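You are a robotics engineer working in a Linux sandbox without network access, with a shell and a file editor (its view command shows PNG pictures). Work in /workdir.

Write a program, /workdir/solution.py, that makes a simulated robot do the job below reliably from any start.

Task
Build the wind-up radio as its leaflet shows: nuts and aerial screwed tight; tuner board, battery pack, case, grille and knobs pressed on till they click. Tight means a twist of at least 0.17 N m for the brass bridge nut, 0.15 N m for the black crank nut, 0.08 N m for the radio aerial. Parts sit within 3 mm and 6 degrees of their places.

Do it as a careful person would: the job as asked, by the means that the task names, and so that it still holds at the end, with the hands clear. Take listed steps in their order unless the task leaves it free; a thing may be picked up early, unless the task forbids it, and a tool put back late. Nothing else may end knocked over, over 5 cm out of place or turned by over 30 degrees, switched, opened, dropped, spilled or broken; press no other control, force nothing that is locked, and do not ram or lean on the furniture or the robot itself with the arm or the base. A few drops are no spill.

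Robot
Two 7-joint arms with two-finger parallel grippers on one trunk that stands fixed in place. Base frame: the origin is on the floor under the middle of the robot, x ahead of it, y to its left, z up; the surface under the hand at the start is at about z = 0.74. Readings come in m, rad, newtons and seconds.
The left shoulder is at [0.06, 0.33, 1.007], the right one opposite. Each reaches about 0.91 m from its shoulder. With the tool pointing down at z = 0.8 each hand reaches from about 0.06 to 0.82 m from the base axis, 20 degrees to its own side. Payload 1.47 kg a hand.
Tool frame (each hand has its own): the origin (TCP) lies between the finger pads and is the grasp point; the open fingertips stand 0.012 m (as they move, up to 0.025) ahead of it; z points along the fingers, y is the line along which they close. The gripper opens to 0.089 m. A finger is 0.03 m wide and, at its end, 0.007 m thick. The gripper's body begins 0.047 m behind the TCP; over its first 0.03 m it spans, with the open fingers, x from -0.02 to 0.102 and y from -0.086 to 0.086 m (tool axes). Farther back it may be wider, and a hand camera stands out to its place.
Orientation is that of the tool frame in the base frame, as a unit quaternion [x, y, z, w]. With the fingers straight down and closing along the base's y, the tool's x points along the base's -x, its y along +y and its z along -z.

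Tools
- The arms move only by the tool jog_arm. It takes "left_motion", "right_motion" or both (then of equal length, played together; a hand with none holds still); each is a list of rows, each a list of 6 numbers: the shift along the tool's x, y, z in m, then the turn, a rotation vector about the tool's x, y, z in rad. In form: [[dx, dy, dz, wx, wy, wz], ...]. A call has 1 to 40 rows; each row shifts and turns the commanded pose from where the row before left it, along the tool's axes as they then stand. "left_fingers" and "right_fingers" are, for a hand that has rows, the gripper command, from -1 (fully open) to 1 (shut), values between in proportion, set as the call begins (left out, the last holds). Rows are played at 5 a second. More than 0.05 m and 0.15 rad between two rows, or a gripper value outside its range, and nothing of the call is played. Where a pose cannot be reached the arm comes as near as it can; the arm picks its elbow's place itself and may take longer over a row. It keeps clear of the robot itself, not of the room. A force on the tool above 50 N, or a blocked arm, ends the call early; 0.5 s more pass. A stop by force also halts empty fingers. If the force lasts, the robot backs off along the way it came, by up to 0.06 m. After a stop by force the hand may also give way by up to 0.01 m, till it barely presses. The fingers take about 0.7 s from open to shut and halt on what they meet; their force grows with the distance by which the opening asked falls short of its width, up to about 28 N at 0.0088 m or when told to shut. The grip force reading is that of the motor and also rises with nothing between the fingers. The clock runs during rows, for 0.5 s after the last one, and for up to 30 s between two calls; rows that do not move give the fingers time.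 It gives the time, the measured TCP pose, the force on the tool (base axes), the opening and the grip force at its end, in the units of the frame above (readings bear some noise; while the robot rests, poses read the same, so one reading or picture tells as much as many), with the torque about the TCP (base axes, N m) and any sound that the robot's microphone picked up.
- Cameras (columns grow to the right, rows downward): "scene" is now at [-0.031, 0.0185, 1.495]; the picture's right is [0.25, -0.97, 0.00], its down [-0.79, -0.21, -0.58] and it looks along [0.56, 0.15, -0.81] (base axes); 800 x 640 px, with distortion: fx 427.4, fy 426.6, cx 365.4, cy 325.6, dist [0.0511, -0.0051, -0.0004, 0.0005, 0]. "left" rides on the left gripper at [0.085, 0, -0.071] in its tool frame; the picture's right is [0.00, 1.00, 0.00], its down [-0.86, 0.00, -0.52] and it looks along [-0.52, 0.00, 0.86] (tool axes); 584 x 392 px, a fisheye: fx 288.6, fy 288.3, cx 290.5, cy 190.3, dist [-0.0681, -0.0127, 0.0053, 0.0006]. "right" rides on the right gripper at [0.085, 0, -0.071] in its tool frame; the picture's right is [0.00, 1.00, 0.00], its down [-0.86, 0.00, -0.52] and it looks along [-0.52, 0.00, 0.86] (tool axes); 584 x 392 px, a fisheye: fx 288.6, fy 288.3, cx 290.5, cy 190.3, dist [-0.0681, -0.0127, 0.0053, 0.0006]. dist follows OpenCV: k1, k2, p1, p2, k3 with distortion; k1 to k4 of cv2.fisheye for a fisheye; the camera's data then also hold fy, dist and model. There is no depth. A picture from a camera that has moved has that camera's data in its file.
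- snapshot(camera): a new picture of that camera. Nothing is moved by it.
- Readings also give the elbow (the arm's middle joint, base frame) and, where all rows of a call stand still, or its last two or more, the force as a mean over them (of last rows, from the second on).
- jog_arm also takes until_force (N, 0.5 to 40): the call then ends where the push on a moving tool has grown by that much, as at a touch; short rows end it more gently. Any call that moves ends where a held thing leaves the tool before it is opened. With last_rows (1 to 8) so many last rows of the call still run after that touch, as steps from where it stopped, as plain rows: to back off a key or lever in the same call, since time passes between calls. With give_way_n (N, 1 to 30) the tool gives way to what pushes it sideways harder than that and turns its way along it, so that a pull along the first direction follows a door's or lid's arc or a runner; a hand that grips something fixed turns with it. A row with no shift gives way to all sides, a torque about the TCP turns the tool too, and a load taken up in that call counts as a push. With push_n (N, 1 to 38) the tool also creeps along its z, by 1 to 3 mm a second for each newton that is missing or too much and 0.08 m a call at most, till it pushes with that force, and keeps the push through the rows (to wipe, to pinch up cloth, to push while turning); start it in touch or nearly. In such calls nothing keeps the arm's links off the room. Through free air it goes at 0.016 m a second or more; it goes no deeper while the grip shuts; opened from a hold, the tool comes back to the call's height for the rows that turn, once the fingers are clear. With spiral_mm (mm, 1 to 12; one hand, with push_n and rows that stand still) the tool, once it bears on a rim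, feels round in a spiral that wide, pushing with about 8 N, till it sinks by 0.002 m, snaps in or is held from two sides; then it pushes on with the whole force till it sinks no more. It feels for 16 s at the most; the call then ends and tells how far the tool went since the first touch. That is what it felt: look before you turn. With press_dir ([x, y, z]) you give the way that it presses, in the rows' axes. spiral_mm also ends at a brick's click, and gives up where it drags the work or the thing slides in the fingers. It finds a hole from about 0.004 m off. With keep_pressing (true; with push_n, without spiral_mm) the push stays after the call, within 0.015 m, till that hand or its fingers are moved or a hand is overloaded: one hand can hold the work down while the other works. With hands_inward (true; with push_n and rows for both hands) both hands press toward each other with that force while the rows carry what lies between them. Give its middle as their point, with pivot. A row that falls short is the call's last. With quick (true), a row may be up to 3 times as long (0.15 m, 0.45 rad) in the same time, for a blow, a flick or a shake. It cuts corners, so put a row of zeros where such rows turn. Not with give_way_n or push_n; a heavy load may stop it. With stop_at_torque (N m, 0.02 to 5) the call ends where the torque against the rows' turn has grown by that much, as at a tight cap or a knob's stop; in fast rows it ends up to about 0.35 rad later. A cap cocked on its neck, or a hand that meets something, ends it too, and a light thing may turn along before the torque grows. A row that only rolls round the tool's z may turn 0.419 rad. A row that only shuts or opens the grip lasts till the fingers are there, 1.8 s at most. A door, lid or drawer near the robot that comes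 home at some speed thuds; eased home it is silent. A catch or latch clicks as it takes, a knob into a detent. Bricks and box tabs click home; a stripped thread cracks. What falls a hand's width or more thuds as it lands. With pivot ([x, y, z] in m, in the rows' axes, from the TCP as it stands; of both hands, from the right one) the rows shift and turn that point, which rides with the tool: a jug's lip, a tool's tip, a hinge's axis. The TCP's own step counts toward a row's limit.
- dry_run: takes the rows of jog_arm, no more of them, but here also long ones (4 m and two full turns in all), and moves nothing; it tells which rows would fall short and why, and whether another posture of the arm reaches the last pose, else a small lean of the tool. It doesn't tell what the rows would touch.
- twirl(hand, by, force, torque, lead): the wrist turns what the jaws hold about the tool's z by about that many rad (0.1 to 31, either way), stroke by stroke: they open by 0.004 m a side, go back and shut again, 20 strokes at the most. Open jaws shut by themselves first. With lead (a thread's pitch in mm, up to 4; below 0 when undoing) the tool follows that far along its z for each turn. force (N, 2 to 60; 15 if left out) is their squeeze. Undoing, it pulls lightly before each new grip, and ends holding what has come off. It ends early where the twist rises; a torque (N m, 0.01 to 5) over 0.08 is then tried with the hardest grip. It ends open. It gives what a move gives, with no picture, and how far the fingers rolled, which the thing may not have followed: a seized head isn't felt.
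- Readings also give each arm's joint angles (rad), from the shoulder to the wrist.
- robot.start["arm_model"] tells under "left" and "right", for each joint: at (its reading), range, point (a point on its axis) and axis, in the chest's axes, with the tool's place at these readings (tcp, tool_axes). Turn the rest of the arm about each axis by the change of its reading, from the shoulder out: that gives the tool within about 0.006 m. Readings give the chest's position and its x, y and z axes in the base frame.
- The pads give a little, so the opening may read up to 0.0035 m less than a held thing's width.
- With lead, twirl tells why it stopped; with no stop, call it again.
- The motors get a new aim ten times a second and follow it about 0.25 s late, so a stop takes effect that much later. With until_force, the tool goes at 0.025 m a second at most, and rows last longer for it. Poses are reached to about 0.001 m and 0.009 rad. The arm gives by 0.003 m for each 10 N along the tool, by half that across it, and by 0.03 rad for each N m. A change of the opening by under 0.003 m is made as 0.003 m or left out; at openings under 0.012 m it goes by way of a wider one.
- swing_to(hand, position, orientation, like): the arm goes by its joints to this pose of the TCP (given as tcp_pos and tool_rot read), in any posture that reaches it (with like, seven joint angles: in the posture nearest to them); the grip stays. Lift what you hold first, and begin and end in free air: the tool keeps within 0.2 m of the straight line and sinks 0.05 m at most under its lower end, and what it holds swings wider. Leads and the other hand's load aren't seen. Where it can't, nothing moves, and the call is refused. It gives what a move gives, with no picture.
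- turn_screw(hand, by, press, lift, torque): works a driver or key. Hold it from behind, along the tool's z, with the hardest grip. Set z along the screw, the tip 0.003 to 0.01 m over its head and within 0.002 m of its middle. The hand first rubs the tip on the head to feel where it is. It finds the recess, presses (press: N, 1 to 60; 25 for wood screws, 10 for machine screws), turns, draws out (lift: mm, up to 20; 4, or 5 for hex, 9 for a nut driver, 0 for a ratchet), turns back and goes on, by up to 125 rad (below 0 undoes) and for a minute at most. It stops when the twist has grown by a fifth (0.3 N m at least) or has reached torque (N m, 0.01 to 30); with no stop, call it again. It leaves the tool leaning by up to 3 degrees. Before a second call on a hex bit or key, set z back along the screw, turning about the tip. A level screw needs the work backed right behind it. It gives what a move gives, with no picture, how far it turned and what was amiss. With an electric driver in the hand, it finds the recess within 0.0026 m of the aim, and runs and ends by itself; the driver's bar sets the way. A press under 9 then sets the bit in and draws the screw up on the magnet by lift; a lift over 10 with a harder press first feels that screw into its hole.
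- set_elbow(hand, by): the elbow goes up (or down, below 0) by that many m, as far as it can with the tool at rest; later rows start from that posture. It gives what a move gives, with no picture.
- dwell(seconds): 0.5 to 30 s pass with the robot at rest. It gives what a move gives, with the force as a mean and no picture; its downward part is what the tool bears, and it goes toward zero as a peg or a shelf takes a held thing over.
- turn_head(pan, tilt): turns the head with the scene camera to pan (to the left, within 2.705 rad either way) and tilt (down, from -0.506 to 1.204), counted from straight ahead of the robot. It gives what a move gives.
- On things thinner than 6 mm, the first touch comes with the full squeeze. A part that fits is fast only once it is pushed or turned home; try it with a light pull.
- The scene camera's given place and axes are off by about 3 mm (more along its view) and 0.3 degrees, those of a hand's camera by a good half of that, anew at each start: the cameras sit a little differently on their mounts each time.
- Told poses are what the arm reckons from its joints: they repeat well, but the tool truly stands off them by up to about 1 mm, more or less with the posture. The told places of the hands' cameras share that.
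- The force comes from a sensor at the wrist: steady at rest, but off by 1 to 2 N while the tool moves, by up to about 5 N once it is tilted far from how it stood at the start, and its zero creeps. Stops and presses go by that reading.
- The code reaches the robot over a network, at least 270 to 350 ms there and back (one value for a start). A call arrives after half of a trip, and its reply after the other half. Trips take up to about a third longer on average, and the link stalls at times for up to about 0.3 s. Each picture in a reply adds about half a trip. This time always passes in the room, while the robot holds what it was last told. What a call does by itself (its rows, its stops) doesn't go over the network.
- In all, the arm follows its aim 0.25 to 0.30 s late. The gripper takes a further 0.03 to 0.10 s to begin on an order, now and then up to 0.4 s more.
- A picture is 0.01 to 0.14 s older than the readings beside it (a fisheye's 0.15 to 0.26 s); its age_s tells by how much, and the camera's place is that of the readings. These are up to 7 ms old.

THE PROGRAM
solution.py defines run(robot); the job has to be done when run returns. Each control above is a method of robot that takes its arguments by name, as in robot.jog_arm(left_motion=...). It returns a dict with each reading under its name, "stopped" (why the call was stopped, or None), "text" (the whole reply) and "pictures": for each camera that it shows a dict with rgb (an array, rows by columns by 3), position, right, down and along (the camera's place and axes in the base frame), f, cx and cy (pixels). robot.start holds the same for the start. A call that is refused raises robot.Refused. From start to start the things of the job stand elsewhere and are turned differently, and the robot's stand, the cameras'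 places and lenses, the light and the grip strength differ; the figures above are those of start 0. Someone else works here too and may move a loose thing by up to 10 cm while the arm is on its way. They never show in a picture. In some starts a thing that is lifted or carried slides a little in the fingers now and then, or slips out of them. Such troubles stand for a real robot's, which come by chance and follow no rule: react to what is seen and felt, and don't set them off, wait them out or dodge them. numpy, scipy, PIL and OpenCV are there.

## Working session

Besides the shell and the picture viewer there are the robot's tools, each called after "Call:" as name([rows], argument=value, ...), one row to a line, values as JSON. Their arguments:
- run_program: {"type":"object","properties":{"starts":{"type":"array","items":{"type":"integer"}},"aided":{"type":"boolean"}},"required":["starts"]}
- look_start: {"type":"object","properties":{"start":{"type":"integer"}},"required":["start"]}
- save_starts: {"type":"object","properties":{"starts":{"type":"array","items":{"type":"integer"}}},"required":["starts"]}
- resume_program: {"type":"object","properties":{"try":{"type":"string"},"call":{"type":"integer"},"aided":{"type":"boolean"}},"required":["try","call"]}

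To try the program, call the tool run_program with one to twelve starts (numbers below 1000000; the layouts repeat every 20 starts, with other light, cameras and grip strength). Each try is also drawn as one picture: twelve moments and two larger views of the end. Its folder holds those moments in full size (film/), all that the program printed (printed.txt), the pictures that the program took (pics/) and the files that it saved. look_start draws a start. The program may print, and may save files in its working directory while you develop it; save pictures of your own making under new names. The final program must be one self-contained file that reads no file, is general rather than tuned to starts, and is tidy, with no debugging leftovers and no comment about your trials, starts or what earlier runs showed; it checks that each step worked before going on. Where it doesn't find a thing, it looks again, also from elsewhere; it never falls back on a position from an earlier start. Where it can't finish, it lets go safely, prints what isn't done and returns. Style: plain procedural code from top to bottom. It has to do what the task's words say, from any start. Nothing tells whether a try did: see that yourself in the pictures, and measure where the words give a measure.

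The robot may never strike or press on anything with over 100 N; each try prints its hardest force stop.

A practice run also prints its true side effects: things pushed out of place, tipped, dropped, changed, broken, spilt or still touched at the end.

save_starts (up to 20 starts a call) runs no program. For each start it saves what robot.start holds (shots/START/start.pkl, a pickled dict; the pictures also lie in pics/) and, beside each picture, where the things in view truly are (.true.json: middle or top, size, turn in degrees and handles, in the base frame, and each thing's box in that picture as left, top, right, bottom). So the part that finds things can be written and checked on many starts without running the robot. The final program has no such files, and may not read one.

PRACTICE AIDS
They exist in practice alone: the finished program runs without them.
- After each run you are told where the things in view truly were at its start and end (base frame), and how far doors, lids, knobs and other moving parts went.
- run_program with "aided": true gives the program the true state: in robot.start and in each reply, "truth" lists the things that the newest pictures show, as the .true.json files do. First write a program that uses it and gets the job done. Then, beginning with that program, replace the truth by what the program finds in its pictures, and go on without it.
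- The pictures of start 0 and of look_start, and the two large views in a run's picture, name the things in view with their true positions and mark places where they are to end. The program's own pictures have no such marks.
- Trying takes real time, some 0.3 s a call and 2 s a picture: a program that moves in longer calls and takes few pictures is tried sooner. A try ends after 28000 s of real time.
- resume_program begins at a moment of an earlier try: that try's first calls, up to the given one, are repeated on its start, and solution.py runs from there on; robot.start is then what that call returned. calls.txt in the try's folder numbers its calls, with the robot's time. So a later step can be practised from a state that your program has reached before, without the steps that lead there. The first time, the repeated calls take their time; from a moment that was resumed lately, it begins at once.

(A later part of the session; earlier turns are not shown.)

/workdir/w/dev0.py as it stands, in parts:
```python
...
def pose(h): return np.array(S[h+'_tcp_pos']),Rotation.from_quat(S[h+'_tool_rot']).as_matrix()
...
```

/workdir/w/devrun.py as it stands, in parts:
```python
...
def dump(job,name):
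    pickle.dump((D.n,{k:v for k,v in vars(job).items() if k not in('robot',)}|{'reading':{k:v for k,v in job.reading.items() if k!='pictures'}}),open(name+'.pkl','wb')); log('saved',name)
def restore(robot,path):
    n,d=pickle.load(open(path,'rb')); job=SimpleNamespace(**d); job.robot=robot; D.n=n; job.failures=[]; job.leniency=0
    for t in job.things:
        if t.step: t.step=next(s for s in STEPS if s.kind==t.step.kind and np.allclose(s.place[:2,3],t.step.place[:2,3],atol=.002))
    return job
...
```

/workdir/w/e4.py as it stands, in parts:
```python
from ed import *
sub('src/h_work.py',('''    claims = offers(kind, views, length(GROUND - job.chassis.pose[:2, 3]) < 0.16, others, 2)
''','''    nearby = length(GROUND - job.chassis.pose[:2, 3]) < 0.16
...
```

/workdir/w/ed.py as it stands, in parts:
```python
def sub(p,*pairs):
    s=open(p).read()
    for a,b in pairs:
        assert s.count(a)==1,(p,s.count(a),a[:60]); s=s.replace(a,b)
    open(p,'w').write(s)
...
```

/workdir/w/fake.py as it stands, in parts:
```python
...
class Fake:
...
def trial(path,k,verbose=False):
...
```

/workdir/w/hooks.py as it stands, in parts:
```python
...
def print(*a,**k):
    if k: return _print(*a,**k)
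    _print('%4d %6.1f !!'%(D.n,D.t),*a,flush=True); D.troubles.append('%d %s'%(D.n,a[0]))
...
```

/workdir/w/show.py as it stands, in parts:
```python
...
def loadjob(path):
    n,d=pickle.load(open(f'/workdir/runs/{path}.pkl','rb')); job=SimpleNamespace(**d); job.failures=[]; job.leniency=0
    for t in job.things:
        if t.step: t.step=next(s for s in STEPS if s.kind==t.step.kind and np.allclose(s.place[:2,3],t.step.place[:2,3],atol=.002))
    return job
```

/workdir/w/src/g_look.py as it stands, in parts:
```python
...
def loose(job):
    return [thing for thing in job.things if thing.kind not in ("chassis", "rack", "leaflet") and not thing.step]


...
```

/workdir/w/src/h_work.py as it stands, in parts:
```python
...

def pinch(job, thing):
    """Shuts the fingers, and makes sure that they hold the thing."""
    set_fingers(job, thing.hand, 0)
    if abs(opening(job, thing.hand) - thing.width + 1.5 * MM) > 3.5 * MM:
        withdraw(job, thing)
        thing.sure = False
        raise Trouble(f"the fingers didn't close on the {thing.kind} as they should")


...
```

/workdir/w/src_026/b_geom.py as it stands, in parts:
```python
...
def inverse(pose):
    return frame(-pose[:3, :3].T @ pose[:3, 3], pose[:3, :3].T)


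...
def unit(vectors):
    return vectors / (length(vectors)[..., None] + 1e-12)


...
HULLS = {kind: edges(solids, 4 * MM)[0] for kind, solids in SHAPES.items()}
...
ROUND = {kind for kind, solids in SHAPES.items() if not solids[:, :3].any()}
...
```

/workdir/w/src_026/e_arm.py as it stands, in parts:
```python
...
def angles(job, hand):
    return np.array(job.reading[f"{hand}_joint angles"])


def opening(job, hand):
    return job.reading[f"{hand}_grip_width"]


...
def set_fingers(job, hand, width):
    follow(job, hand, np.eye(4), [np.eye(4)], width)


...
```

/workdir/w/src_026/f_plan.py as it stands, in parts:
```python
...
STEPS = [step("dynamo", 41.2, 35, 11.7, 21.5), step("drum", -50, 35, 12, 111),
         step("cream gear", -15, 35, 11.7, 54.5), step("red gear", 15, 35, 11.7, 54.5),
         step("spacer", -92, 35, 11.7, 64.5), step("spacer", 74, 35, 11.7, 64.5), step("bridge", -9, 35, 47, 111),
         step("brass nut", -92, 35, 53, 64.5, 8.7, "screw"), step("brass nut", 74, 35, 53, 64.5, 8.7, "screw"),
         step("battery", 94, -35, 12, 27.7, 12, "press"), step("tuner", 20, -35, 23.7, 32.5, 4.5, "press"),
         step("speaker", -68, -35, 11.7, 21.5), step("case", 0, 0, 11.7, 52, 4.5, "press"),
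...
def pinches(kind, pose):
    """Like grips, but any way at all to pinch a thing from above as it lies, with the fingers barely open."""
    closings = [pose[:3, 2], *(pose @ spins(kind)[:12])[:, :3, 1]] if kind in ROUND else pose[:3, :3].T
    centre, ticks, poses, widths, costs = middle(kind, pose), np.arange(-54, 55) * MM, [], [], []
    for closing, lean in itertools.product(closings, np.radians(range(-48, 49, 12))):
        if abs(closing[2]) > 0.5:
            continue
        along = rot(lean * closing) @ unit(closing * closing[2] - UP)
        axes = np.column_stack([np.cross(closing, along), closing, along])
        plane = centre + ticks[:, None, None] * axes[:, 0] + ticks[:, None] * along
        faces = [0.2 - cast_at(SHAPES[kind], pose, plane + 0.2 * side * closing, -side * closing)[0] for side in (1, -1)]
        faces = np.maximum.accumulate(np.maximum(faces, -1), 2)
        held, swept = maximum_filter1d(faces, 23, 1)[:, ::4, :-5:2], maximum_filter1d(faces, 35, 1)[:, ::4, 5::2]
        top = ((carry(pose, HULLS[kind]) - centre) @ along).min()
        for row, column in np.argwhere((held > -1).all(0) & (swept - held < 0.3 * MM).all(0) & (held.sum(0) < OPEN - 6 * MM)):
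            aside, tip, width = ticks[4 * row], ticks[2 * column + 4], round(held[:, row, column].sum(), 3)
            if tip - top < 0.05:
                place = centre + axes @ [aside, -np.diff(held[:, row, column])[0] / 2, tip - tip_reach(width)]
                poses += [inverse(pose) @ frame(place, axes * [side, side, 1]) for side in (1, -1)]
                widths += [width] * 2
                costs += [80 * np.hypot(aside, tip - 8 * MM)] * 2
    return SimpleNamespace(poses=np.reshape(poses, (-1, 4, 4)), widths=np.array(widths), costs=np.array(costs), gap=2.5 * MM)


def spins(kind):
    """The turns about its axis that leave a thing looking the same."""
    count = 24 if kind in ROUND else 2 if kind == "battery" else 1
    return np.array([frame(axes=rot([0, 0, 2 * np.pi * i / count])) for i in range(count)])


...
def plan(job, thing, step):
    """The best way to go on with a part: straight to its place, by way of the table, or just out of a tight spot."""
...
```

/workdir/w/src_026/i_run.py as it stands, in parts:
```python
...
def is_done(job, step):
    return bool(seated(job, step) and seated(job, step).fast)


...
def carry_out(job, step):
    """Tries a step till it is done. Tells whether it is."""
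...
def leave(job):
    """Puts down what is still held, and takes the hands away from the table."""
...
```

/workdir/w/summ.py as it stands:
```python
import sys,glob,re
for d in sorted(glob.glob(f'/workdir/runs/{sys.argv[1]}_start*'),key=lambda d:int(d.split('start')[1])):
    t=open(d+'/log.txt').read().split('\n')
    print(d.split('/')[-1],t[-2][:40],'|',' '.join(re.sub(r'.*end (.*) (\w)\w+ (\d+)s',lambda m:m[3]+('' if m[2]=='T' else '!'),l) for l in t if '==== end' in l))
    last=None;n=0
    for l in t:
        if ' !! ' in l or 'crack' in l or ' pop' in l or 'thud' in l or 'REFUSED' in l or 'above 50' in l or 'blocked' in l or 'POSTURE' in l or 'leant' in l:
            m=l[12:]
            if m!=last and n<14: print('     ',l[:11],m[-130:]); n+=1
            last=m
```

```bash
cd /workdir/w; cat src/e_arm.py; cat fake.py
```

```text
# ---------------------------------------------------------------------------------------------------- the arms

HANDS = ("left", "right")
SHOULDERS = {"left": np.array([0.06, 0.33, 1.007]), "right": np.array([0.06, -0.33, 1.007])}
MIRRORED = {"left": np.array([-1, 1, -1, 1, -1, 1, -1]), "right": np.ones(7)}
JOINT_LIMITS = np.array([[-2.95, -0.75, -2.95, 0.1, -2.95, -1.55, -2.95], [2.95, 1.95, 2.95, 3.0, 2.95, 3.0, 2.95]])
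UPPER_ARM, FOREARM, WRIST = (0.293, 0.0525), (0.3425, 0.0775), (0.2469, 0.076)
ARM_RADII = np.array([0.1, 0.09, 0.08, 0.08])
NEAREST_WALL = -0.44
OPEN = 0.0888
GAP = 5 * MM


class Trouble(Exception):
    """Something didn't go as planned, so that the program has to look and plan afresh."""


def pointing(yaw, lean=0.0):
    """The tool's axes with its camera on the side of yaw, and the fingers leaning from straight down toward it."""
    return rot([0, 0, yaw]) @ rot([0, -lean, 0]) @ np.diag([1.0, -1.0, -1.0])


def dot(first, second):
    return np.einsum("...i,...i->...", first, second)


def excess(first, second):
    return np.maximum(first - second, 0)


def postures(job, hand, tools, ground, rolls=59):
    """The easiest joint angles for each pose of the tool, and their strain (inf where the arm can't get there).

    For each angle of the last joint the others follow in closed form."""
    roll = np.linspace(-2.9, 2.9, rolls)
    x, y, z, place = (tools[:, None, :3, i] for i in range(4))
    crank = np.sin(roll)[:, None] * y - np.cos(roll)[:, None] * x
    hinge = np.cross(z, crank)
    reach = place + WRIST[1] * crank - WRIST[0] * z - SHOULDERS[hand]
    span, way = length(reach), unit(reach)
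    upper, lower = np.hypot(*UPPER_ARM), np.hypot(*FOREARM)
    bend = np.arccos(np.clip((span ** 2 - upper ** 2 - lower ** 2) / (2 * upper * lower), -1, 1))
    rise = np.arctan2(lower * np.sin(bend), upper + lower * np.cos(bend))
    first = rise + np.arctan2(*UPPER_ARM[::-1])
    second = bend - rise + np.arctan2(*FOREARM[::-1])
    across = hinge - dot(way, hinge)[..., None] * way
    swivel = -dot(way, hinge) / (np.tan(second) * length(across) + 1e-12)
    below = np.cross(way, unit(across))
    below *= np.where(below[..., 2:] > 0, -1, 1) * np.sqrt(1 - np.clip(swivel, -1, 1) ** 2)[..., None]
    inward = np.clip(swivel, -1, 1)[..., None] * unit(across) + below
    pivot = np.cross(way, inward)
    upper_axis = np.cos(first)[..., None] * way - np.sin(first)[..., None] * inward
    lower_axis = np.cos(second)[..., None] * way + np.sin(second)[..., None] * inward
    twist = np.arctan2(pivot[..., 2], -np.cross(pivot, upper_axis)[..., 2])
    side = np.where(np.abs(twist) > np.pi / 2, -1, 1)
    joints = np.stack([np.arctan2(side * upper_axis[..., 1], side * upper_axis[..., 0]),
                       side * np.arccos(np.clip(upper_axis[..., 2], -1, 1)), np.arctan(np.tan(twist)), first + second,
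                       np.arctan2(-dot(hinge, np.cross(pivot, lower_axis)), dot(hinge, pivot)),
                       np.arctan2(-dot(crank, lower_axis), dot(z, lower_axis)), roll + 0 * span], -1)
    elbow = SHOULDERS[hand] + upper * (np.cos(rise)[..., None] * way - np.sin(rise)[..., None] * inward)
    wrist = SHOULDERS[hand] + reach
    apart = np.minimum(length((wrist - SHOULDERS[hand] * [1, -1, 1])[..., :2]) - 0.22, length(wrist[..., :2] + [0.05, 0]) - 0.15)
    room = arm_room(job, elbow, wrist, lower_axis, ground)
    possible = (np.abs(swivel) < 1) & (span < upper + lower - 0.012) & (apart > 0) & (room > 0) & (overrun(joints) < 0).all(-1)
    strain = (2 * pivot[..., 2] ** 2 + 0.15 * joints[..., 4] ** 2 + 1.5 * excess(np.abs(joints[..., 4]), 1.3)
              + 2 * np.clip(-joints[..., 5], 0, 0.5) + 6 * excess(np.abs(roll), 2.4) ** 2 + (excess(span, 0.595) / 0.025) ** 2
              + (excess(0.3, span) / 0.05) ** 2 + 80 * excess(0.015, room) + 50 * excess(0.08, apart))
    strain = np.where(possible, strain, np.inf)
    return joints[np.arange(len(tools)), strain.argmin(1)] * MIRRORED[hand], strain.min(1)


def overrun(joints):
    """How far each joint is beyond its limits (below 0 within them)."""
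    return np.maximum(JOINT_LIMITS[0] - joints, joints - JOINT_LIMITS[1])


def limb(job, hand, joints):
    """The tool's pose at these joint angles, a point on each joint's axis, and these axes."""
    model = job.arm_model[hand]
    moved, points, axes = frame(job.reading["chest position"]), [], []
    for point, axis, change in zip(np.array(model["point"]), unit(np.array(model["axis"])), joints - model["at"]):
        points.append(carry(moved, point))
        axes.append(moved[:3, :3] @ axis)
        moved = moved @ turned(np.eye(4), axis * change, point)
    return moved @ frame(model["tcp"], np.transpose(model["tool_axes"])), np.array(points), np.array(axes)


def track(job, hand, joints, poses):
    """The angles that the joints go through, from these on, as the tool follows the poses. The arm makes each step
    with the least motion, sparing the joints that are near their ends, so its elbow wanders."""
    way = [np.array(joints)]
    for pose in np.repeat(poses, 2, 0):
        here, points, axes = limb(job, hand, way[-1])
        ease = 1 / (1 + np.array([4, 0, 4, 0, 4, 0, 4]) * excess(np.abs(way[-1]), 2.2) ** 2)
        slopes = np.hstack([np.cross(axes, here[:3, 3] - points), axes]).T * ease
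        error = np.concatenate([(pose - here)[:3, 3], rotvec(pose @ inverse(here))])
        way.append(way[-1] + ease * (slopes.T @ np.linalg.solve(slopes @ slopes.T + 1e-4 * np.eye(6), error)))
    return np.array(way[::2])


def terrain(job, without=None):
    """The heights of all that stands about, widened by 2, 7 and 16 mm for the hand and by its radius for the arm."""
    top = heights([thing for thing in job.things if thing is not without and thing is not job.held])
    return [widened(top, margin * MM) for margin in (2, 7, 16)] + [cv2.dilate(top, np.ones((51, 51)))]


def above(field, points):
    return points[..., 2] - field[cells(points)]


def arm_room(job, elbow, wrist, forearm, ground):
    """How far the arm stays from the wall beside the table, and from what stands on the table."""
    points = np.stack([elbow, wrist - FOREARM[0] * forearm, wrist - FOREARM[0] / 3 * forearm, wrist], -2)
    return (np.minimum(points[..., 1] - job.wall, above(ground[3], points) + 0.01) - ARM_RADII).min(-1)


def passable(job, hand, way, ground):
    """Whether the arm can go through these joint angles without coming too near anything or its joints' ends, or
    nearer than it began."""
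    _, points, axes = map(np.array, zip(*(limb(job, hand, joints) for joints in way)))
    room = arm_room(job, points[:, 3], points[:, 5], axes[:, 4] * MIRRORED[hand][4], ground)
    beyond = overrun(way * MIRRORED[hand])
    return room.min() > min(room[0], 0) - 4 * MM and (beyond < excess(beyond[0], 0) + 0.08).all()


def lattice(solids, step):
    """Points all over the faces of these blocks."""
    points = []
    for _, x, y, z0, z1, a, b, _ in solids:
        low, high = np.array([x - a, y - b, z0]), np.array([x + a, y + b, z1])
        grid = np.stack(np.meshgrid(*(np.linspace(0, 1, int(size / step) + 2) for size in high - low)), -1).reshape(-1, 3)
        points.append(low + grid[(grid % 1 == 0).any(1)] * (high - low))
    return np.concatenate(points)


@functools.cache
def hand_points(width, gap=GAP):
    """Points on the fingers, from where they hold this width to where they have let it go, and on the rest of the hand."""
    half, tip, gap = width / MM / 2, tip_reach(width) / MM, gap / MM
    tips = [solid for side in (-1, 1) for solid in (
        block("black", 29.4, 7.8 + gap, tip - 38, tip, y=side * (half + 3.9 + gap / 2)),
        block("black", 20, 0, tip - 38, tip - 13, y=side * (half + gap + 12.5)))]
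    rest = [block("black", 24, 2 * (half + gap + 20), -47, tip - 40, y=0), block("black", 24, 2 * half + 2 * gap + 100, -80, tip - 55),
            block("white", 42, 106, -110, -47), block("white", 78, 104, -170, -110), block("white", 90, 90, -250, -170),
            block("black", 20, 28, -125, -75, x=-48), block("black", 36, 46, -110, -57, x=84),
            block("black", 46, 40, -170, -90, x=43)]
    rest = lattice(rest, 14 * MM)
    return lattice(tips, 6.5 * MM), rest[(np.abs(rest[:, 1]) > width / 2) | (rest[:, 2] < -46 * MM)]


def skin(solids):
    """Points on the solids' edges, and all over their flat faces."""
    return np.concatenate([edges(solids, 10 * MM)[0], *(lattice([solid], 20 * MM) for solid in solids if solid[0])])


SKINS = {kind: skin(solids) for kind, solids in SHAPES.items()}


def placed(poses, points):
    return points @ poses[:, :3, :3].transpose(0, 2, 1) + poses[:, None, :3, 3]


def crowding(job, tools, width, ground, gap=GAP):
    """For each pose of the tool, how near the hand comes to other things: 0 if not at all, inf if it would touch."""
    tips, rest = (placed(tools, points) for points in hand_points(width, gap))
    touching = (above(ground[0], tips).min(1) < 0.9 * MM) | (above(ground[1], rest).min(1) < 4 * MM)
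    return np.where(touching | (rest[..., 1].min(1) < job.wall + 0.015), np.inf,
                    0.8 * (above(ground[1], tips).min(1) < 0) + 0.3 * (above(ground[2], tips).min(1) < 0)
                    + 0.6 * (above(ground[2], rest).min(1) < 9 * MM))


def act(job, control, **arguments):
    """Works one of the robot's controls and notes the readings."""
    job.reading.update(getattr(job.robot, control)(**arguments))
    for sound in re.findall(r"\b(snap|click|pop)\b", job.reading["text"]):
        job.clicked = sound != "pop"
    if "right forearm leant" in job.reading["text"]:
        job.wall = min(job.wall + 0.015, NEAREST_WALL)
    if job.held and opening(job, job.held.hand) < job.held.width / 2:
        thing, job.held = job.held, None
        pose = tool(job, thing.hand) @ thing.in_hand
        thing.pose, thing.sure = raised(pose, TABLE - bottom(thing.kind, pose)), False
        raise Trouble(f"the {thing.kind} slipped out of the fingers")


def tool(job, hand):
    return frame(job.reading[f"{hand}_tcp_pos"], Rotation.from_quat(job.reading[f"{hand}_tool_rot"]).as_matrix())


def angles(job, hand):
    return np.array(job.reading[f"{hand}_joint angles"])


def opening(job, hand):
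    return job.reading[f"{hand}_grip_width"]


def straight(start, end, step=0.04, yaw=0.0, turn=0.13):
    """Poses on the straight way from start to end, without the start, at most a step and a turn apart. Of the whole
    turn, yaw is made about the vertical."""
    way, rest = (end - start)[:3, 3], rotvec(rot(-yaw * UP) @ end[:3, :3] @ start[:3, :3].T)
    count = int(max(length(way) / step, length(rest + yaw * UP) / turn)) + 1
    return [frame(start[:3, 3] + share * way, rot(share * yaw * UP) @ rot(share * rest) @ start[:3, :3])
            for share in np.arange(1, count + 1) / count]


def rows(start, poses):
    steps = [inverse(before) @ after for before, after in zip([start, *poses], poses)]
    return np.array([[*step[:3, 3], *rotvec(step)] for step in steps]).tolist()


def follow(job, hand, start, poses, width=None, **options):
    """Moves the hand, which stands at start, through the poses; width sets the fingers as it begins."""
    if width is not None:
        options[f"{hand}_fingers"] = float(np.clip(1 - 2 * width / OPEN, -1, 1))
    for first in range(0, len(poses), 40):
        act(job, "jog_arm", **{f"{hand}_motion": rows(start, poses)[first:first + 40]}, **options)
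        if job.reading["stopped"]:
            return False
    return True


def move(job, hand, goal, step=0.04, **options):
    """Moves the hand straight to the pose. Tells whether nothing stopped it."""
    return follow(job, hand, tool(job, hand), straight(tool(job, hand), goal, step), **options)


def set_fingers(job, hand, width):
    follow(job, hand, np.eye(4), [np.eye(4)], width)


def in_reach(job, hand, start, poses):
    return "short" not in job.robot.dry_run(**{f"{hand}_motion": rows(start, poses)})["text"]


def arrived(job, hand, goal):
    error = inverse(goal) @ tool(job, hand)
    return length(error[:3, 3]) < 6 * MM and length(rotvec(error)) < 0.05


def outline(job, hand, tools):
    """Points on the hand and its load at these poses of the tool."""
    points = [*hand_points(round(opening(job, hand), 2), 0.0)]
    if job.held and job.held.hand == hand:
        points.append(carry(job.held.in_hand, SKINS[job.held.kind]))
    return placed(np.array(tools), np.concatenate(points))


def headroom(job, hand, tools, ground):
    """How far the hand and its load stay above everything at these poses of the tool (0 if they come near the wall)."""
    points = outline(job, hand, tools)
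    return above(ground[2], points).min() * (points[..., 1].min() > job.wall + 0.012)


def glide(job, hand, goal, ground):
    """Takes the hand up, straight across as low as is clear, and down to the goal. Tells whether the arm can."""
    here = tool(job, hand)
    turn = (goal @ inverse(here))[:2, :2]
    shortest = np.arctan2(turn[1, 0] - turn[0, 1], np.trace(turn))
    for yaw in (shortest, shortest - np.copysign(2 * np.pi, shortest)):
        for height in min(here[2, 3], goal[2, 3]) + np.arange(0, 0.3, 0.015):
            start, end = (raised(pose, max(height - pose[2, 3], 0)) for pose in (here, goal))
            way = [start, *straight(start, end, yaw=yaw)]
            if headroom(job, hand, way, ground) > 0.012:
                break
        else:
            continue
        way = straight(here, start) + way[1:] + straight(end, goal)
        if (max(pose[2, 2] for pose in way) < -0.3 and passable(job, hand, track(job, hand, angles(job, hand), way), ground)
                and in_reach(job, hand, here, way[:-1][::len(way) // 39 + 1] + way[-1:])):
            follow(job, hand, here, way)
            return arrived(job, hand, goal)
    return False


def perch(job, hand, pose, extra, ground):
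    """The pose raised till the hand may sink in a swing and still pass over the parts, and drawn in to be in reach."""
    tallest = max([carry(thing.pose, HULLS[thing.kind])[:, 2].max() for thing in job.things if thing.kind != "leaflet"] + [TABLE])
    rise = max(tallest + 0.06 - outline(job, hand, [pose])[..., 2].min(), 0) + extra
    inward, shares = unit((SHOULDERS[hand] - pose[:3, 3]) * [1, 1, 0]), np.linspace(0, 0.9, 7)
    poses = np.array([shifted(pose, rise * (UP + share * inward)) for share in shares])
    return poses[(np.minimum(postures(job, hand, poses, ground)[1], 99) + 3 * shares).argmin()]


def legs(tools):
    """The numbers of the poses at which a swing through these poses is broken, so that each leg is nearly straight."""
    places, ends = tools[:, :3, 3], [0]
    for last in range(2, len(places)):
        leg = places[ends[-1]:last + 1]
        stray = length(leg[:, None] - np.linspace(leg[0], leg[-1], 20)).min(1).max()
        if stray > 0.16 or leg[:, 2].min() < leg[[0, -1], 2].min() - 0.035:
            ends.append(last - 1)
    return ends[1:] + [len(places) - 1]


def ascent(pose, top):
    """Poses on the way from a pose to its perch: straight up at first, then slanting."""
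    halfway = raised(pose, (top - pose)[2, 3] / 2)
    return straight(pose, halfway) + straight(halfway, top)


def swing(job, hand, goal, ground):
    """Takes the hand up till the way is clear, by its joints over the goal, and down to it."""
    here = tool(job, hand)
    (final,), (strain,) = postures(job, hand, goal[None], ground, 233)
    for extra in np.arange(0, 0.25, 0.04) if np.isfinite(strain) else []:
        start, end = (perch(job, hand, pose, extra * (pose[2, 3] < 1.1), ground) for pose in (here, goal))
        up, down = track(job, hand, angles(job, hand), ascent(here, start)), track(job, hand, final, ascent(goal, end))[::-1]
        way = np.linspace(up[-1], down[0], 21)
        tools = np.array([limb(job, hand, joints)[0] for joints in way])
        if headroom(job, hand, tools, ground) > 0.04 and passable(job, hand, np.concatenate([up, way, down]), ground):
            break
    else:
        return False
    if not arrived(job, hand, start):
        follow(job, hand, here, ascent(here, start))
    tools[-1] = end
    try:
        for number in legs(tools):
            act(job, "swing_to", hand=hand, position=tools[number, :3, 3].tolist(),
                orientation=Rotation.from_matrix(tools[number, :3, :3]).as_quat().tolist(), like=way[number].tolist())
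            if job.reading["stopped"] or np.abs(angles(job, hand) - way[number]).max() > 0.6:
                return False
    except job.robot.Refused:
        return False
    return arrived(job, hand, goal) or arrived(job, hand, end) and glide(job, hand, goal, ground)


PARKED = {"left": frame([0.2, 0.6, 1.12], pointing(1.1)), "right": frame([0.44, -0.31, 1.35], pointing(0, 0.75))}
READY = {"left": np.array([0.45, 0.3, TABLE]), "right": np.array([0.45, -0.18, TABLE])}


def park(job, hand):
    if not arrived(job, hand, PARKED[hand]):
        travel(job, hand, PARKED[hand], make_way=False)


def wayside(job, hand, ground, scatter):
    """A pose in free air before the robot, from which the hand gets to most places; with scatter, one near it."""
    shift, yaw = scatter * job.random.uniform([-0.03, -0.15, 0], [0.15, 0.05, 0]), scatter * job.random.uniform(-1.5, 1.5)
    pose = frame(READY[hand] + shift * [1, 1 if hand == "left" else -1, 1], pointing(yaw))
    return perch(job, hand, pose, 0 if job.held else 0.12, ground)


def travel(job, hand, goal, make_way=True):
    """Takes the hand through free air to the goal, once the other one is out of the way. A load is kept low.

    If there is no direct way, it tries from other places."""
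    if make_way:
        park(job, HANDS[hand == "left"])
        job.busy = hand
    ground = terrain(job)
    near = length((goal - tool(job, hand))[:3, 3]) < 0.12 and length(rotvec(goal @ inverse(tool(job, hand)))) < 0.6
    ways = (glide, swing) if near or job.held else (swing, glide)
    for attempt in range(5 if np.isfinite(postures(job, hand, goal[None], ground)[1][0]) else 1):
        stops = [wayside(job, hand, ground, attempt > 1), goal] if attempt else [goal]
        if all(any(way(job, hand, stop, ground) for way in ways) for stop in stops):
            return
    raise Trouble("the hand found no way")
from show import *
class Refused(Exception): pass
class Fake:
    Refused=Refused
    def __init__(s,job): s.job=job; s.log=[]; s.minroom=1
    def put(s,h,j):
        T=limb(s.job,h,j)[0]; return {f'{h}_tcp_pos':T[:3,3],f'{h}_tool_rot':Rotation.from_matrix(T[:3,:3]).as_quat(),f'{h}_joint angles':j,'text':'','stopped':None}
    def run(s,k):
        h='left' if 'left_motion' in k else 'right'; T=tool(s.job,h); way=[]
        for r in k[h+'_motion']: T=T@frame(r[:3],rot(r[3:])); way.append(T)
        return h,track(s.job,h,angles(s.job,h),way)
    def jog_arm(s,**k):
        h,J=s.run(k); s.log.append('j%d'%(len(J)-1)); r=s.put(h,J[-1])
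        if h+'_fingers' in k: r[h+'_grip_width']=max((1-k[h+'_fingers'])/2*OPEN,s.job.held.width if s.job.held else 0)
        return r
    def dry_run(s,**k): h,J=s.run(k); return {'text':'' if (np.abs(J)[:,[0,2,4,6]]<3.05).all() else 'short'}
    def swing_to(s,hand,position,orientation,like):
        s.log.append('S'); T=frame(position,Rotation.from_quat(orientation).as_matrix()); return s.put(hand,track(s.job,hand,like,[T,T])[-1])
def trial(path,k,verbose=False):
    job=loadjob(f'{path}/s{k}'); st=STEPS[k]; job.robot=R=Fake(job); ts=[t for t in loose(job) if t.kind==st.kind]
    if not ts: return 'none'
    t=ts[0]; stage='plan'
    try:
        w=plan(job,t,st); h=w.hand; t.hand,t.width=h,w.width; G=w.pose@w.grip; set_fingers(job,h,w.width+2*w.gap); R.log=[]
        stage='pick'; travel(job,h,backed(G,stand_off(t,G))); R.log.append('|'); move(job,h,G); t.in_hand=inverse(w.grip); job.held=t; set_fingers(job,h,0); move(job,h,raised(G,.025)); R.log[-3:]=[]
        if w.laying is not None: stage='lay'; travel(job,h,raised(w.laying,.025)@w.grip)
        else:
            stage='put'; tools=seats(job,st)@w.grip; n,_=best_tool(job,tools,[h],t.width,st.entry+.025); travel(job,h,raised(tools[n],st.entry+.025))
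        return h[0]+' '+''.join(R.log)
    except Trouble as e: return f'FAIL {stage} {e} '+''.join(R.log)
if __name__=='__main__':
    for path in sys.argv[1:]:
        path,*ks=path.split(':')
        for k in map(int,ks) if ks else range(19):
            if os.path.exists(f'../runs/{path}/s{k}.pkl'): print(path,k,STEPS[k].kind,trial(path,k),flush=True)
```

```bash
cd /workdir/w; grep -n "def unit" -A3 src/b_geom.py; cat > e5.py <<'E'
from ed import *
sub('src/f_plan.py',('''    closings = [pose[:3, 2], *(pose @ spins(kind)[:12])[:, :3, 1]] if kind in ROUND else pose[:3, :3].T
''','''    closings = [pose[:3, 2], *(pose @ spins(kind)[:12])[:, :3, 1]] if kind in ROUND else [*pose[:3, :3].T]
    lengthwise = pose[:3, np.ptp(HULLS[kind], axis=0).argmax()]
    if kind not in ROUND and np.sort(np.abs(pose[2, :3]))[1] > 0.35:
        closings.append(unit(np.cross(lengthwise, UP)))
'''))
sub('src/h_work.py',('''def pinch(job, thing):
    """Shuts the fingers, and makes sure that they hold the thing."""
    set_fingers(job, thing.hand, 0)
''','''def pinch(job, thing, anyhow=False):
    """Shuts the fingers, and makes sure that they hold the thing; anyhow, it may turn to a narrower side as they shut."""
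    set_fingers(job, thing.hand, 0)
    if anyhow and 3 * MM < opening(job, thing.hand) < thing.width - 5 * MM:
        thing.width = opening(job, thing.hand) + 1.5 * MM
'''),('''    pinch(job, thing)
    thing.in_hand''','''    pinch(job, thing, way.gap < GAP)
    thing.in_hand'''))
E
python3 e5.py; cat > t65.py <<'E'
from fake import *
job=loadjob('026_start71/end'); job.robot=Fake(job); t=[t for t in loose(job) if t.kind=='bridge'][0]
print(inverse(job.chassis.pose)@t.pose)
g=pinches('bridge',t.pose); print(len(g.costs),set(g.widths))
w=plan(job,t,STEPS[6]); print(w.cost,w.hand,w.width,w.gap,w.grip[:3,3],(w.pose@w.grip)[:3,2],w.laying[:3,3])
E
python3 t65.py; python3 show.py 026_start71 0332_look size=440 half=0 dots=0
```

```text
44:def unit(vectors):
45-    return vectors / (length(vectors)[..., None] + 1e-12)
46-
47-
[[ 1.   -0.03  0.02  0.02]
 [-0.   -0.65 -0.76 -0.01]
 [ 0.04  0.76 -0.65  0.03]
 [ 0.    0.    0.    1.  ]]
1678 {np.float64(0.021), np.float64(0.022)}
4.400679847287767 left 0.021 0.0025 [ 0.02  0.01 -0.01] [-0.18  0.1  -0.98] [0.57 0.22 0.76]
```

View /workdir/w/a.png

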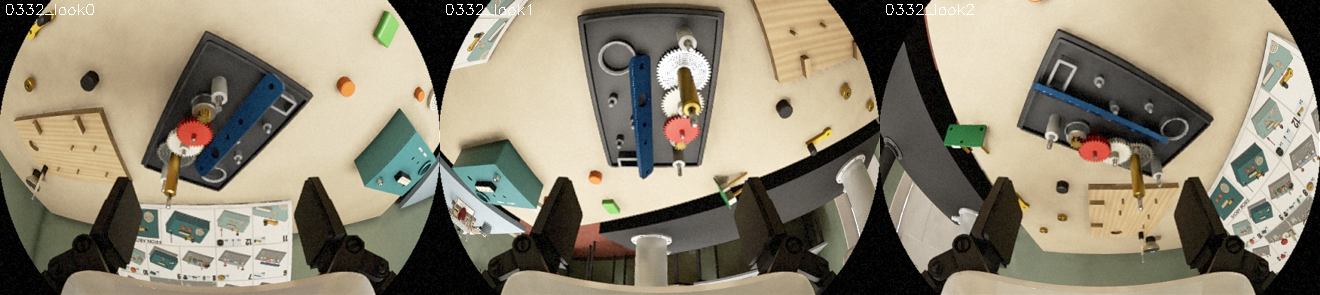

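```bash
cd /workdir/w; python3 summ.py 026 | grep -v POSTURE | cut -c1-170 | sed -n '/026_start87/,$p' | head -40; sed -n '/^ 76[0-9] /,/^ 84[0-9] /p' ../runs/026_start66/log.txt | cut -c1-170 | grep -v "^ *[0-9]* *[0-9.]* \(load\|radio\|height\)" | head -70
```

```text
026_start87 1138 2057.5 cpu 232 rss 386 | 45 211 45 39 45 39 34 350 134 157 264 38 35 46 63 54 34 161 149
        87  181.1 !! drum: the drum slipped out of the fingers
       342  612.4 !! brass nut: the brass nut slipped out of the fingers
       654 1173.1 REFUSED swing_to it found no way there; nothing moved
       718 1297.4 !! tuner: the hand found no way
026_start96 1088 1933.4 cpu 232 rss 391 | 44 40 37 148 40 43 40 151 134 177 133 374 40 42 33 34 30 141 136
       474  839.6 !! battery: the battery slipped out of the fingers
       642 1124.4 !! speaker: the speaker slipped out of the fingers
       696 1209.8 !! speaker: the hand found no way
026_start124 1382 2747.9 cpu 560 rss 412 | 56 37 486 79 116 67 40 175 144 77 1341!
       112  237.7 !! cream gear: the cream gear slipped out of the fingers
       182  361.0 !! cream gear: no way was found to take the cream gear
       347  704.2 !! red gear: the red gear isn't where it was
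      1050 2037.4 !! tuner: the tuner wasn't found
      1380 2729.2 !! tuner: the tuner wasn't found
 760 1376.3 refit knob[314. 374. 748.] tilt0 c1.6 s0.82 [-0.1 -1.5 -0. ]
 761 1378.1  . jog_arm left motion=1 [314.9 374.1 787.2] F [0.4, 0.0, 0.8] Tz -0.02 w34.3 
 762 1380.0  . jog_arm left motion=4 until_force=5.0 [314.5 373.9 768.8] F [0.6, 0.0, 0.7] Tz -0.02 w34.3 
 763 1381.4  . jog_arm left motion=1 fingers=1.0 [314.6 374.  768.9] F [0.5, -0.1, 0.6] Tz -0.02 w24.7 
 764 1382.8  . jog_arm left motion=3 [314.9 374.4 793.8] F [0.5, 0.2, 0.4] Tz -0.02 w24.7 
 765 1384.7  . jog_arm left motion=4 [314.1 374.8 939.4] F [0.5, -0.2, 0.6] Tz -0.02 w24.7 
 766 1384.7 REFUSED swing_to it found no way there; nothing moved
 767 1384.7 REFUSED swing_to it found no way there; nothing moved
 768 1384.7 REFUSED swing_to it found no way there; nothing moved
 770 1389.3  . jog_arm left motion=11 [466.5 322.9 939.4] F [0.9, 0.0, 1.0] Tz -0.02 w24.7 
 772 1392.8  . jog_arm left motion=10 [530.7  31.3 878.9] F [0.6, -0.1, 0.7] Tz -0.02 w24.7 
 775 1396.8  . jog_arm left motion=2 [530.6  28.3 861.4] F [0.7, -0.5, 1.1] Tz -0.02 w24.7 
 778 1400.8  . jog_arm left motion=1 [530.2  29.3 857.6] F [0.5, -0.6, 0.7] Tz -0.02 w24.7 
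 781 1404.6  . jog_arm left motion=1 [529.8  31.  855.1] F [0.7, 0.0, 0.5] Tz -0.02 w24.7 
 782 1406.7  . jog_arm left motion=4 until_force=4.0 [529.8  30.4 843. ] F [0.8, 0.6, 1.7] Tz -0.01 w24.7 stopped in row 4 (left hand): touch
 783 1410.3  . jog_arm left motion=16 until_force=26 [529.8  30.9 840.3] F [0.8, 0.1, 1.3] Tz -0.03 w24.7 heard: snap | stopped in row 14 (left hand): touch
 784 1411.6  . jog_arm left motion=1 fingers=0.216 [529.9  30.8 840.2] F [0.8, -0.2, 1.0] Tz -0.02 w34.3 
 785 1413.0  . jog_arm left motion=3 [529.6  30.8 871.1] F [0.7, 0.0, 0.8] Tz -0.02 w34.3 
 785 1413.0 ==== end knob True 50s
 785 1413.0 saved s14
 785 1413.0 ==== 14 knob
 785 1413.0 plan knob[279. 323. 748.] tilt0 c2.1 s0.68 right cost 3.1  w25 th20 tip[-2.  0.  8.] pick 20 2s
 786 1416.1  . jog_arm right motion=1 fingers=0.216 [ 440.1 -309.8 1350. ] F [1.1, -0.9, -0.2] Tz 0.1 w34.8 
 786 1416.1 !! knob: the hand found no way
 786 1416.1 plan knob[279. 323. 748.] tilt0 c2.1 s0.68 left cost 3.1  w25 th0 tip[0. 0. 5.] pick 0 2s
 787 1419.7  . jog_arm left motion=1 fingers=0.216 [529.5  30.9 870.8] F [0.9, 0.1, 0.7] Tz -0.02 w34.3 
 789 1428.9  . jog_arm left motion=37 [ 458.9  183.8 1056.4] F [0.6, 0.1, 1.0] Tz -0.03 w34.3 
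 790 1432.1  . swing_to left  [ 382.8   -1.7 1449.7] F [0.7, 0.2, 0.9] Tz -0.03 w34.3 
 791 1435.4  . swing_to left  [ 527.3  447.6 1357.9] F [0.9, 0.0, 1.1] Tz 0.02 w34.3 
 792 1438.6  . swing_to left  [278.9 322.7 935. ] F [0.7, 0.3, 0.9] Tz -0.01 w34.3 
 794 1441.0  . jog_arm left motion=6 [279.9 322.4 793.4] F [0.9, -0.2, 0.8] Tz -0.02 w34.3 
 796 1442.3 refit knob[280. 321. 748.] tilt0 c1.3 s0.67 [ 0.3 -1.5 -0.1]
 797 1444.1  . jog_arm left motion=1 [279.8 322.  787.6] F [0.8, 0.4, 1.0] Tz -0.02 w34.3 
 798 1446.0  . jog_arm left motion=4 until_force=5.0 [279.6 321.2 771. ] F [0.7, 0.0, 0.8] Tz -0.02 w34.3 
 799 1447.3  . jog_arm left motion=1 fingers=1.0 [279.5 321.2 771. ] F [0.6, 0.0, 0.8] Tz -0.02 w24.7 
 800 1448.8  . jog_arm left motion=3 [279.4 321.5 796. ] F [0.8, 0.4, 1.0] Tz -0.02 w24.7 
 801 1450.6  . jog_arm left motion=4 [279.4 322.5 941.8] F [0.9, -0.1, 0.2] Tz -0.03 w24.7 
 802 1450.6 REFUSED swing_to it found no way there; nothing moved
 803 1450.6 REFUSED swing_to it found no way there; nothing moved
 804 1450.6 REFUSED swing_to it found no way there; nothing moved
 805 1450.6 REFUSED swing_to it found no way there; nothing moved
 807 1458.5  . jog_arm left motion=25 [489.9 151.1 942.7] F [1.0, 0.7, 0.8] Tz -0.02 w24.7 
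 808 1458.5 REFUSED swing_to it found no way there; nothing moved
 808 1458.5 !! knob: the hand found no way
 809 1458.5 REFUSED swing_to it found no way there; nothing moved
 810 1458.5 REFUSED swing_to it found no way there; nothing moved
 811 1458.5 REFUSED swing_to it found no way there; nothing moved
 812 1458.5 REFUSED swing_to it found no way there; nothing moved
 813 1458.5 REFUSED swing_to it found no way there; nothing moved
 813 1458.5 !! knob: the hand found no way
 815 1464.6  . jog_arm left motion=9 [448.5 350.1 795.8] F [0.9, 0.4, 0.8] Tz -0.02 w24.7 
 818 1467.9  . jog_arm left motion=1 [450.9 349.7 791.6] F [0.7, 0.3, 0.9] Tz -0.03 w24.7 
 819 1470.4  . jog_arm left motion=6 until_force=3.0 [451.1 349.3 770.9] F [0.9, -0.1, 1.0] Tz -0.02 w24.7 stopped in row 6 (left hand): touch
 820 1471.8  . jog_arm left motion=1 fingers=0.216 [451.1 349.2 770.9] F [0.7, 0.0, 0.9] Tz -0.02 w34.3 
 821 1473.0  . jog_arm left motion=2 [451.  349.7 792.9] F [0.9, 0.0, 1.1] Tz -0.03 w34.3 
 821 1473.0 plan knob[451. 350. 748.] tilt0 c1.3 s0.62 left cost 1.5  w25 th0 tip[0. 0. 5.] pick 0 2s
 822 1475.9  . jog_arm left motion=1 fingers=0.216 [451.1 349.5 792.6] F [1.0, -0.1, 1.0] Tz -0.03 w34.3 
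 824 1477.8  . jog_arm left motion=3 [449.9 350.5 793.6] F [0.9, 0.2, 0.9] Tz -0.02 w34.3 
 826 1479.3 refit knob[451. 349. 748.] tilt0 c1.2 s0.76 [ 0.2 -0.5 -0.1]
 827 1481.0  . jog_arm left motion=1 [451. 349. 787.] F [0.4, 0.0, 0.3] Tz -0.02 w34.3 
 828 1482.9  . jog_arm left motion=4 until_force=5.0 [451.1 349.  770.5] F [0.7, 0.0, 1.2] Tz -0.02 w34.3 
 829 1484.6  . jog_arm left motion=1 fingers=1.0 [451.2 349.1 770.6] F [0.8, -0.1, 0.9] Tz -0.03 w24.7 
 830 1486.1  . jog_arm left motion=3 [450.8 348.8 795.4] F [0.6, 0.1, 0.9] Tz -0.03 w24.7 
 831 1488.0  . jog_arm left motion=4 [451.2 348.3 941.2] F [0.8, 0.5, 0.7] Tz -0.02 w24.7 
 832 1488.0 REFUSED swing_to it found no way there; nothing moved
 833 1488.0 REFUSED swing_to it found no way there; nothing moved
 834 1488.0 REFUSED swing_to it found no way there; nothing moved
 835 1488.0 REFUSED swing_to it found no way there; nothing moved
 837 1492.0  . jog_arm left motion=6 [491.2 228.9 941.1] F [0.8, -0.1, 1.2] Tz -0.03 w24.7 
 838 1492.0 REFUSED swing_to it found no way there; nothing moved
```

```bash
cd /workdir/w; sed -n '/^ 838 /,/==== end/p' ../runs/026_start66/log.txt | cut -c1-150 | grep -v "^ *[0-9]* *[0-9.]* \(load\|radio\|height\)" | head -30; sed -n 1,3p ../runs/026_start66/calls.txt | cut -c1-300;  grep -n "swing_to" ../runs/026_start66/calls.txt | awk -F: '$1>760 && $1<860' | cut -c1-330
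```

```text
 838 1492.0 REFUSED swing_to it found no way there; nothing moved
 838 1492.0 !! knob: the hand found no way
 840 1495.4  . jog_arm left motion=7 [450.8 350.3 795.4] F [0.6, 0.0, 0.9] Tz -0.02 w24.7 
 843 1498.6  . jog_arm left motion=1 [451. 348. 791.] F [0.9, 0.1, 1.0] Tz -0.02 w24.7 
 844 1501.2  . jog_arm left motion=6 until_force=3.0 [450.9 348.3 770.3] F [0.9, 0.0, 1.1] Tz -0.03 w24.7 stopped in row 6 (left hand): touch
 845 1502.9  . jog_arm left motion=1 fingers=0.216 [450.9 348.3 770.3] F [0.8, 0.1, 0.9] Tz -0.03 w34.3 
 846 1504.1  . jog_arm left motion=2 [450.1 348.4 792.8] F [0.7, 0.2, 1.0] Tz -0.02 w34.3 
 846 1504.1 plan knob[451. 350. 748.] tilt0 c1.2 s0.58 left cost 2.2 RESCUE w25 th0 tip[-1. -1.  2.] pick 0 put 0 tilt0 [0.5  0.24] 8s
 847 1513.1  . jog_arm left motion=1 fingers=0.324 [450.1 348.7 792.7] F [0.5, 0.2, 0.9] Tz -0.02 w30.4 
 848 1514.9  . jog_arm left motion=4 [451.6 349.5 935.3] F [0.5, 0.3, 0.8] Tz -0.02 w30.4 
 849 1519.7  . swing_to left  [ 599.5  288.9 1113.5] F [0.8, 0.0, 1.1] Tz -0.08 w30.4 
 850 1522.0  . swing_to left  [449.3 348.5 935.1] F [1.1, 0.3, 1.0] Tz -0.03 w30.4 
 852 1524.5  . jog_arm left motion=6 [448.9 347.9 793. ] F [0.7, 0.3, 1.3] Tz -0.02 w30.4 
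 854 1525.8 refit knob[451. 349. 748.] tilt0 c2.3 s0.73 [ 0.5 -0.7 -0.1]
 855 1527.6  . jog_arm left motion=1 [449.9 348.2 787.5] F [0.5, 0.1, 0.9] Tz -0.02 w30.4 
 856 1529.7  . jog_arm left motion=4 until_force=5.0 [449.8 348.1 766.5] F [0.6, 0.2, 0.8] Tz -0.02 w30.4 
 857 1530.9  . jog_arm left motion=1 fingers=1.0 [449.9 348.1 766.8] F [0.7, 0.3, 1.2] Tz -0.02 w24.7 
 858 1532.4  . jog_arm left motion=3 [450.3 348.3 792. ] F [0.4, 0.3, 1.0] Tz -0.03 w24.7 
 860 1535.2  . jog_arm left motion=7 [498.7 237.  791.2] F [0.8, 0.1, 1.2] Tz -0.03 w24.7 
 863 1538.5  . jog_arm left motion=1 [499.9 238.6 787.4] F [0.7, 0.0, 0.9] Tz -0.03 w24.7 
 864 1541.0  . jog_arm left motion=6 until_force=3.0 [500.1 238.5 766.8] F [0.8, 0.0, 1.2] Tz -0.03 w24.7 stopped in row 6 (left hand): touch
 865 1542.3  . jog_arm left motion=1 fingers=0.212 [500.1 238.5 766.7] F [0.7, 0.1, 0.8] Tz -0.03 w35.1 
 866 1543.6  . jog_arm left motion=2 [499.7 238.6 793.3] F [0.6, 0.2, 0.9] Tz -0.03 w35.1 
 866 1543.6 plan knob[500. 241. 748.] tilt0 c2.3 s0.63 left cost 1.0  w25 th0 tip[0. 0. 5.] pick 0 2s
 867 1546.3  . jog_arm left motion=1 fingers=0.216 [499.8 238.5 793.2] F [0.9, 0.4, 1.0] Tz -0.03 w35.1 
 868 1548.1  . jog_arm left motion=4 [500.3 238.2 935.2] F [1.1, 0.2, 1.0] Tz -0.03 w35.1 
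 869 1553.6  . swing_to left  [500.1 240.2 934.4] F [0.9, 0.2, 1.0] Tz -0.03 w35.1 
 871 1556.0  . jog_arm left motion=6 [499.6 240.7 792.6] F [0.8, 0.1, 1.2] Tz -0.02 w35.1 
 873 1557.4 refit knob[501. 240. 748.] tilt0 c1.1 s0.68 [ 0.  -1.  -0.1]
 874 1559.2  . jog_arm left motion=1 [501.1 239.2 787.3] F [1.2, -0.3, 1.0] Tz -0.02 w35.1 
1 3.8 s swing_to
2 7.0 s swing_to
3 8.3 s dwell
782:782 1432.1 s swing_to
783:783 1435.4 s swing_to
784:784 1438.6 s swing_to
826:826 1519.7 s swing_to
827:827 1522.0 s swing_to
846:846 1553.6 s swing_to
```

```bash
cd /workdir/w; cat > t66.py <<'E'
from fake import *
import fake
def sw(s,hand,position,orientation,like,f=Fake.swing_to):
    print('   swing',hand,angles(s.job,hand),'->',np.array(like),np.array(position)); return f(s,hand,position,orientation,like)
Fake.swing_to=sw
for k in (13,14):
    job=loadjob(f'026_start66/s{k}'); print(k,angles(job,'left'),angles(job,'right'),job.wall); print(trial('026_start66',k))
E
python3 t66.py; grep -h -c REFUSED ../runs/02[46]*/log.txt | tr '\n' ' '; grep -B3 -m1 REFUSED ../runs/026_start87/log.txt ../runs/026_start80/log.txt | cut -c1-200;  grep -B4 -m1 "found no way" ../runs/026_start96/log.txt | cut -c1-200
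```

```text
13 [ 0.22  0.27  0.33  2.01 -0.11  0.87  1.27] [ 0.07 -0.63  0.01  1.8  -0.04  1.22  0.07] -0.659
   swing left [ 0.21  0.18  0.34  1.92 -0.07  1.04  1.24] -> [ 1.06  0.62 -1.44  2.27 -1.84 -0.67  0.86] [0.52 0.35 0.85]
   swing left [ 1.06  0.62 -1.44  2.27 -1.84 -0.67  0.86] -> [ 1.34  0.76 -2.03  2.39 -2.43 -1.25  0.73] [0.31 0.38 0.94]
   swing left [ 1.37  0.72 -2.04  2.37 -2.47 -1.23  0.78] -> [ 0.66  0.37 -0.28  1.82 -0.38  0.76 -0.4 ] [0.64 0.14 0.92]
   swing left [ 0.66  0.37 -0.28  1.82 -0.38  0.76 -0.4 ] -> [ 0.54  0.31  0.03  1.72 -0.01  1.11 -0.6 ] [0.53 0.03 0.94]
l j2SSj6|j4SSj4
14 [ 0.9   1.24 -1.23  0.8  -2.05 -1.56  2.12] [ 0.07 -0.63  0.01  1.8  -0.04  1.22  0.07] -0.659
FAIL pick the hand found no way 
6 0 0 0 0 1 5 3 0 0 0 8 0 0 23 0 0 0 0 0 0 2 6 0 ../runs/026_start87/log.txt- 651 1169.8  . jog_arm right motion=1 fingers=1.0 [341.8  99.5 768.2] F [-0.5, 1.2, -0.9] Tz 0.02 w28.8 
../runs/026_start87/log.txt- 652 1171.2  . jog_arm right motion=3 [342.   99.3 792.7] F [-0.5, 1.3, -1.5] Tz 0.03 w28.8 
../runs/026_start87/log.txt- 653 1173.1  . jog_arm right motion=4 [341.7  99.1 938.8] F [-0.9, 1.0, -1.4] Tz -0.02 w28.8 
../runs/026_start87/log.txt: 654 1173.1 REFUSED swing_to it found no way there; nothing moved
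--
../runs/026_start80/log.txt- 867 1546.6  . jog_arm right motion=1 fingers=-0.743 [ 439.8 -310.  1350. ] F [1.1, 0.6, -1.6] Tz -0.06 w77.6 
../runs/026_start80/log.txt- 868 1548.0  . jog_arm left motion=2 [529.3 253.8 929. ] F [-0.3, -0.5, -0.4] Tz -0.03 w67.5 
../runs/026_start80/log.txt- 869 1550.6  . swing_to left  [ 199.4  600.3 1119.9] F [-0.2, -0.2, 0.1] Tz -0.03 w67.5 
../runs/026_start80/log.txt: 870 1550.6 REFUSED swing_to it found no way there; nothing moved
 694 1206.5  . swing_to right  [ 489.3 -187.6 1043. ] F [-0.8, 1.2, -1.2] Tz -0.01 w89.0 
 695 1208.3  . swing_to right  [ 557.9 -132.3 1042.4] F [-0.6, 1.0, -1.1] Tz -0.01 w89.0 
 696 1209.8 POSTURE right [ 0.14 -0.06  0.07  1.89  0.    1.31  0.73] [ 0.3  -0.06 -0.07  1.89 -0.    1.31  0.73]
 696 1209.8  . swing_to right  [ 511.7 -229.2 1042.5] F [-0.7, 1.2, -1.0] Tz -0.01 w89.0 
 696 1209.8 !! speaker: the hand found no way
```

```bash
cd /workdir/w; awk '$2>595 && $2<612' ../runs/026_start71/calls.txt | tr '\n' ';'; cat > exp.py <<'E'
def experiment(robot):
    job=restore(robot,'/workdir/runs/026_start71/end.pkl'); job.reading.update(robot.start); job.busy='right' if job.reading['right_tcp_pos'][2]<1.3 else 'left'
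    for step in STEPS[6:7]:
        if not carry_out(job,step): break
    dump(job,'end'); leave(job)
    say('undone',[s.kind for s in STEPS if not is_done(job,s)][:2],'troubles',D.troubles[:12])
E
```

```text
327 598.7 s swing_to;328 600.0 s dwell;329 600.4 s snapshot;330 603.6 s swing_to;331 605.0 s dwell;332 605.3 s snapshot;
```

Call:
resume_program(try="026_start71", call=331)

```text
start 71: the program ran to its end; ended at 2278 s after 957 calls; force stops 0; side effects: none; picture: runs/027_start71/film.png
truly, at the start (base frame, m): radio chassis middle [0.49, 0.067, 0.796], turned 151.0 degrees; spring drum middle [0.309, -0.269, 0.78], turned -104.0 degrees; cream gear middle [0.394, -0.231, 0.757], turned -88.0 degrees; red gear middle [0.305, -0.089, 0.757], turned -65.0 degrees; small dynamo middle [0.643, -0.196, 0.754], turned -90.0 degrees; white spacer middle [0.65, -0.252, 0.757], turned -30.0 degrees; white spacer middle [0.51, -0.414, 0.757], turned -51.0 degrees; blue gear bridge middle [0.459, -0.201, 0.769], turned -91.0 degrees; small loudspeaker middle [0.631, -0.427, 0.764], turned -59.0 degrees; yellow crank middle [0.283, -0.172, 0.755], turned 98.0 degrees; brass bridge nut middle [0.301, -0.341, 0.747], turned 12.0 degrees; brass bridge nut middle [0.373, -0.239, 0.747], turned -109.0 degrees; tuner board middle [0.247, 0.024, 0.749], turned -3.0 degrees; green battery pack middle [0.301, 0.289, 0.747], turned -19.0 degrees; teal radio case middle [0.54, 0.475, 0.779], turned -111.0 degrees; speaker grille middle [0.379, 0.515, 0.747], turned -1.0 degrees
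truly, at the end (base frame, m): radio chassis middle [0.49, 0.067, 0.796], turned 151.0 degrees; spring drum middle [0.516, 0.012, 0.792], turned -115.0 degrees; cream gear middle [0.486, 0.029, 0.769], turned 45.0 degrees; red gear middle [0.459, 0.044, 0.769], turned -16.0 degrees; small dynamo middle [0.437, 0.056, 0.768], turned -143.0 degrees; white spacer middle [0.553, -0.008, 0.769], turned -7.0 degrees; white spacer middle [0.408, 0.073, 0.769], turned -22.0 degrees; blue gear bridge middle [0.572, 0.22, 0.753], turned -178.0 degrees; small loudspeaker middle [0.631, -0.427, 0.764], turned -59.0 degrees; yellow crank middle [0.283, -0.172, 0.755], turned 98.0 degrees; brass bridge nut middle [0.301, -0.341, 0.747], turned 12.0 degrees; brass bridge nut middle [0.373, -0.239, 0.747], turned -109.0 degrees; tuner board middle [0.247, 0.024, 0.749], turned -3.0 degrees; green battery pack middle [0.301, 0.289, 0.747], turned -19.0 degrees; teal radio case middle [0.54, 0.475, 0.779], turned -111.0 degrees; speaker grille middle [0.379, 0.515, 0.747], turned -1.0 degrees
undone ['bridge', 'brass nut'] troubles ['573 bridge: the bridge still lies badly', '693 bridge: the bridge still lies badly', '811 bridge: the bridge still lies badly', '927 bridge: the bridge still lies badly', '1047 bridge: the bridge still lies badly', '1165 bridge: the bridge still lies badly', '1283 bridge: the bridge still lies badly', '1404 bridge: the bridge still lies badly']
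```

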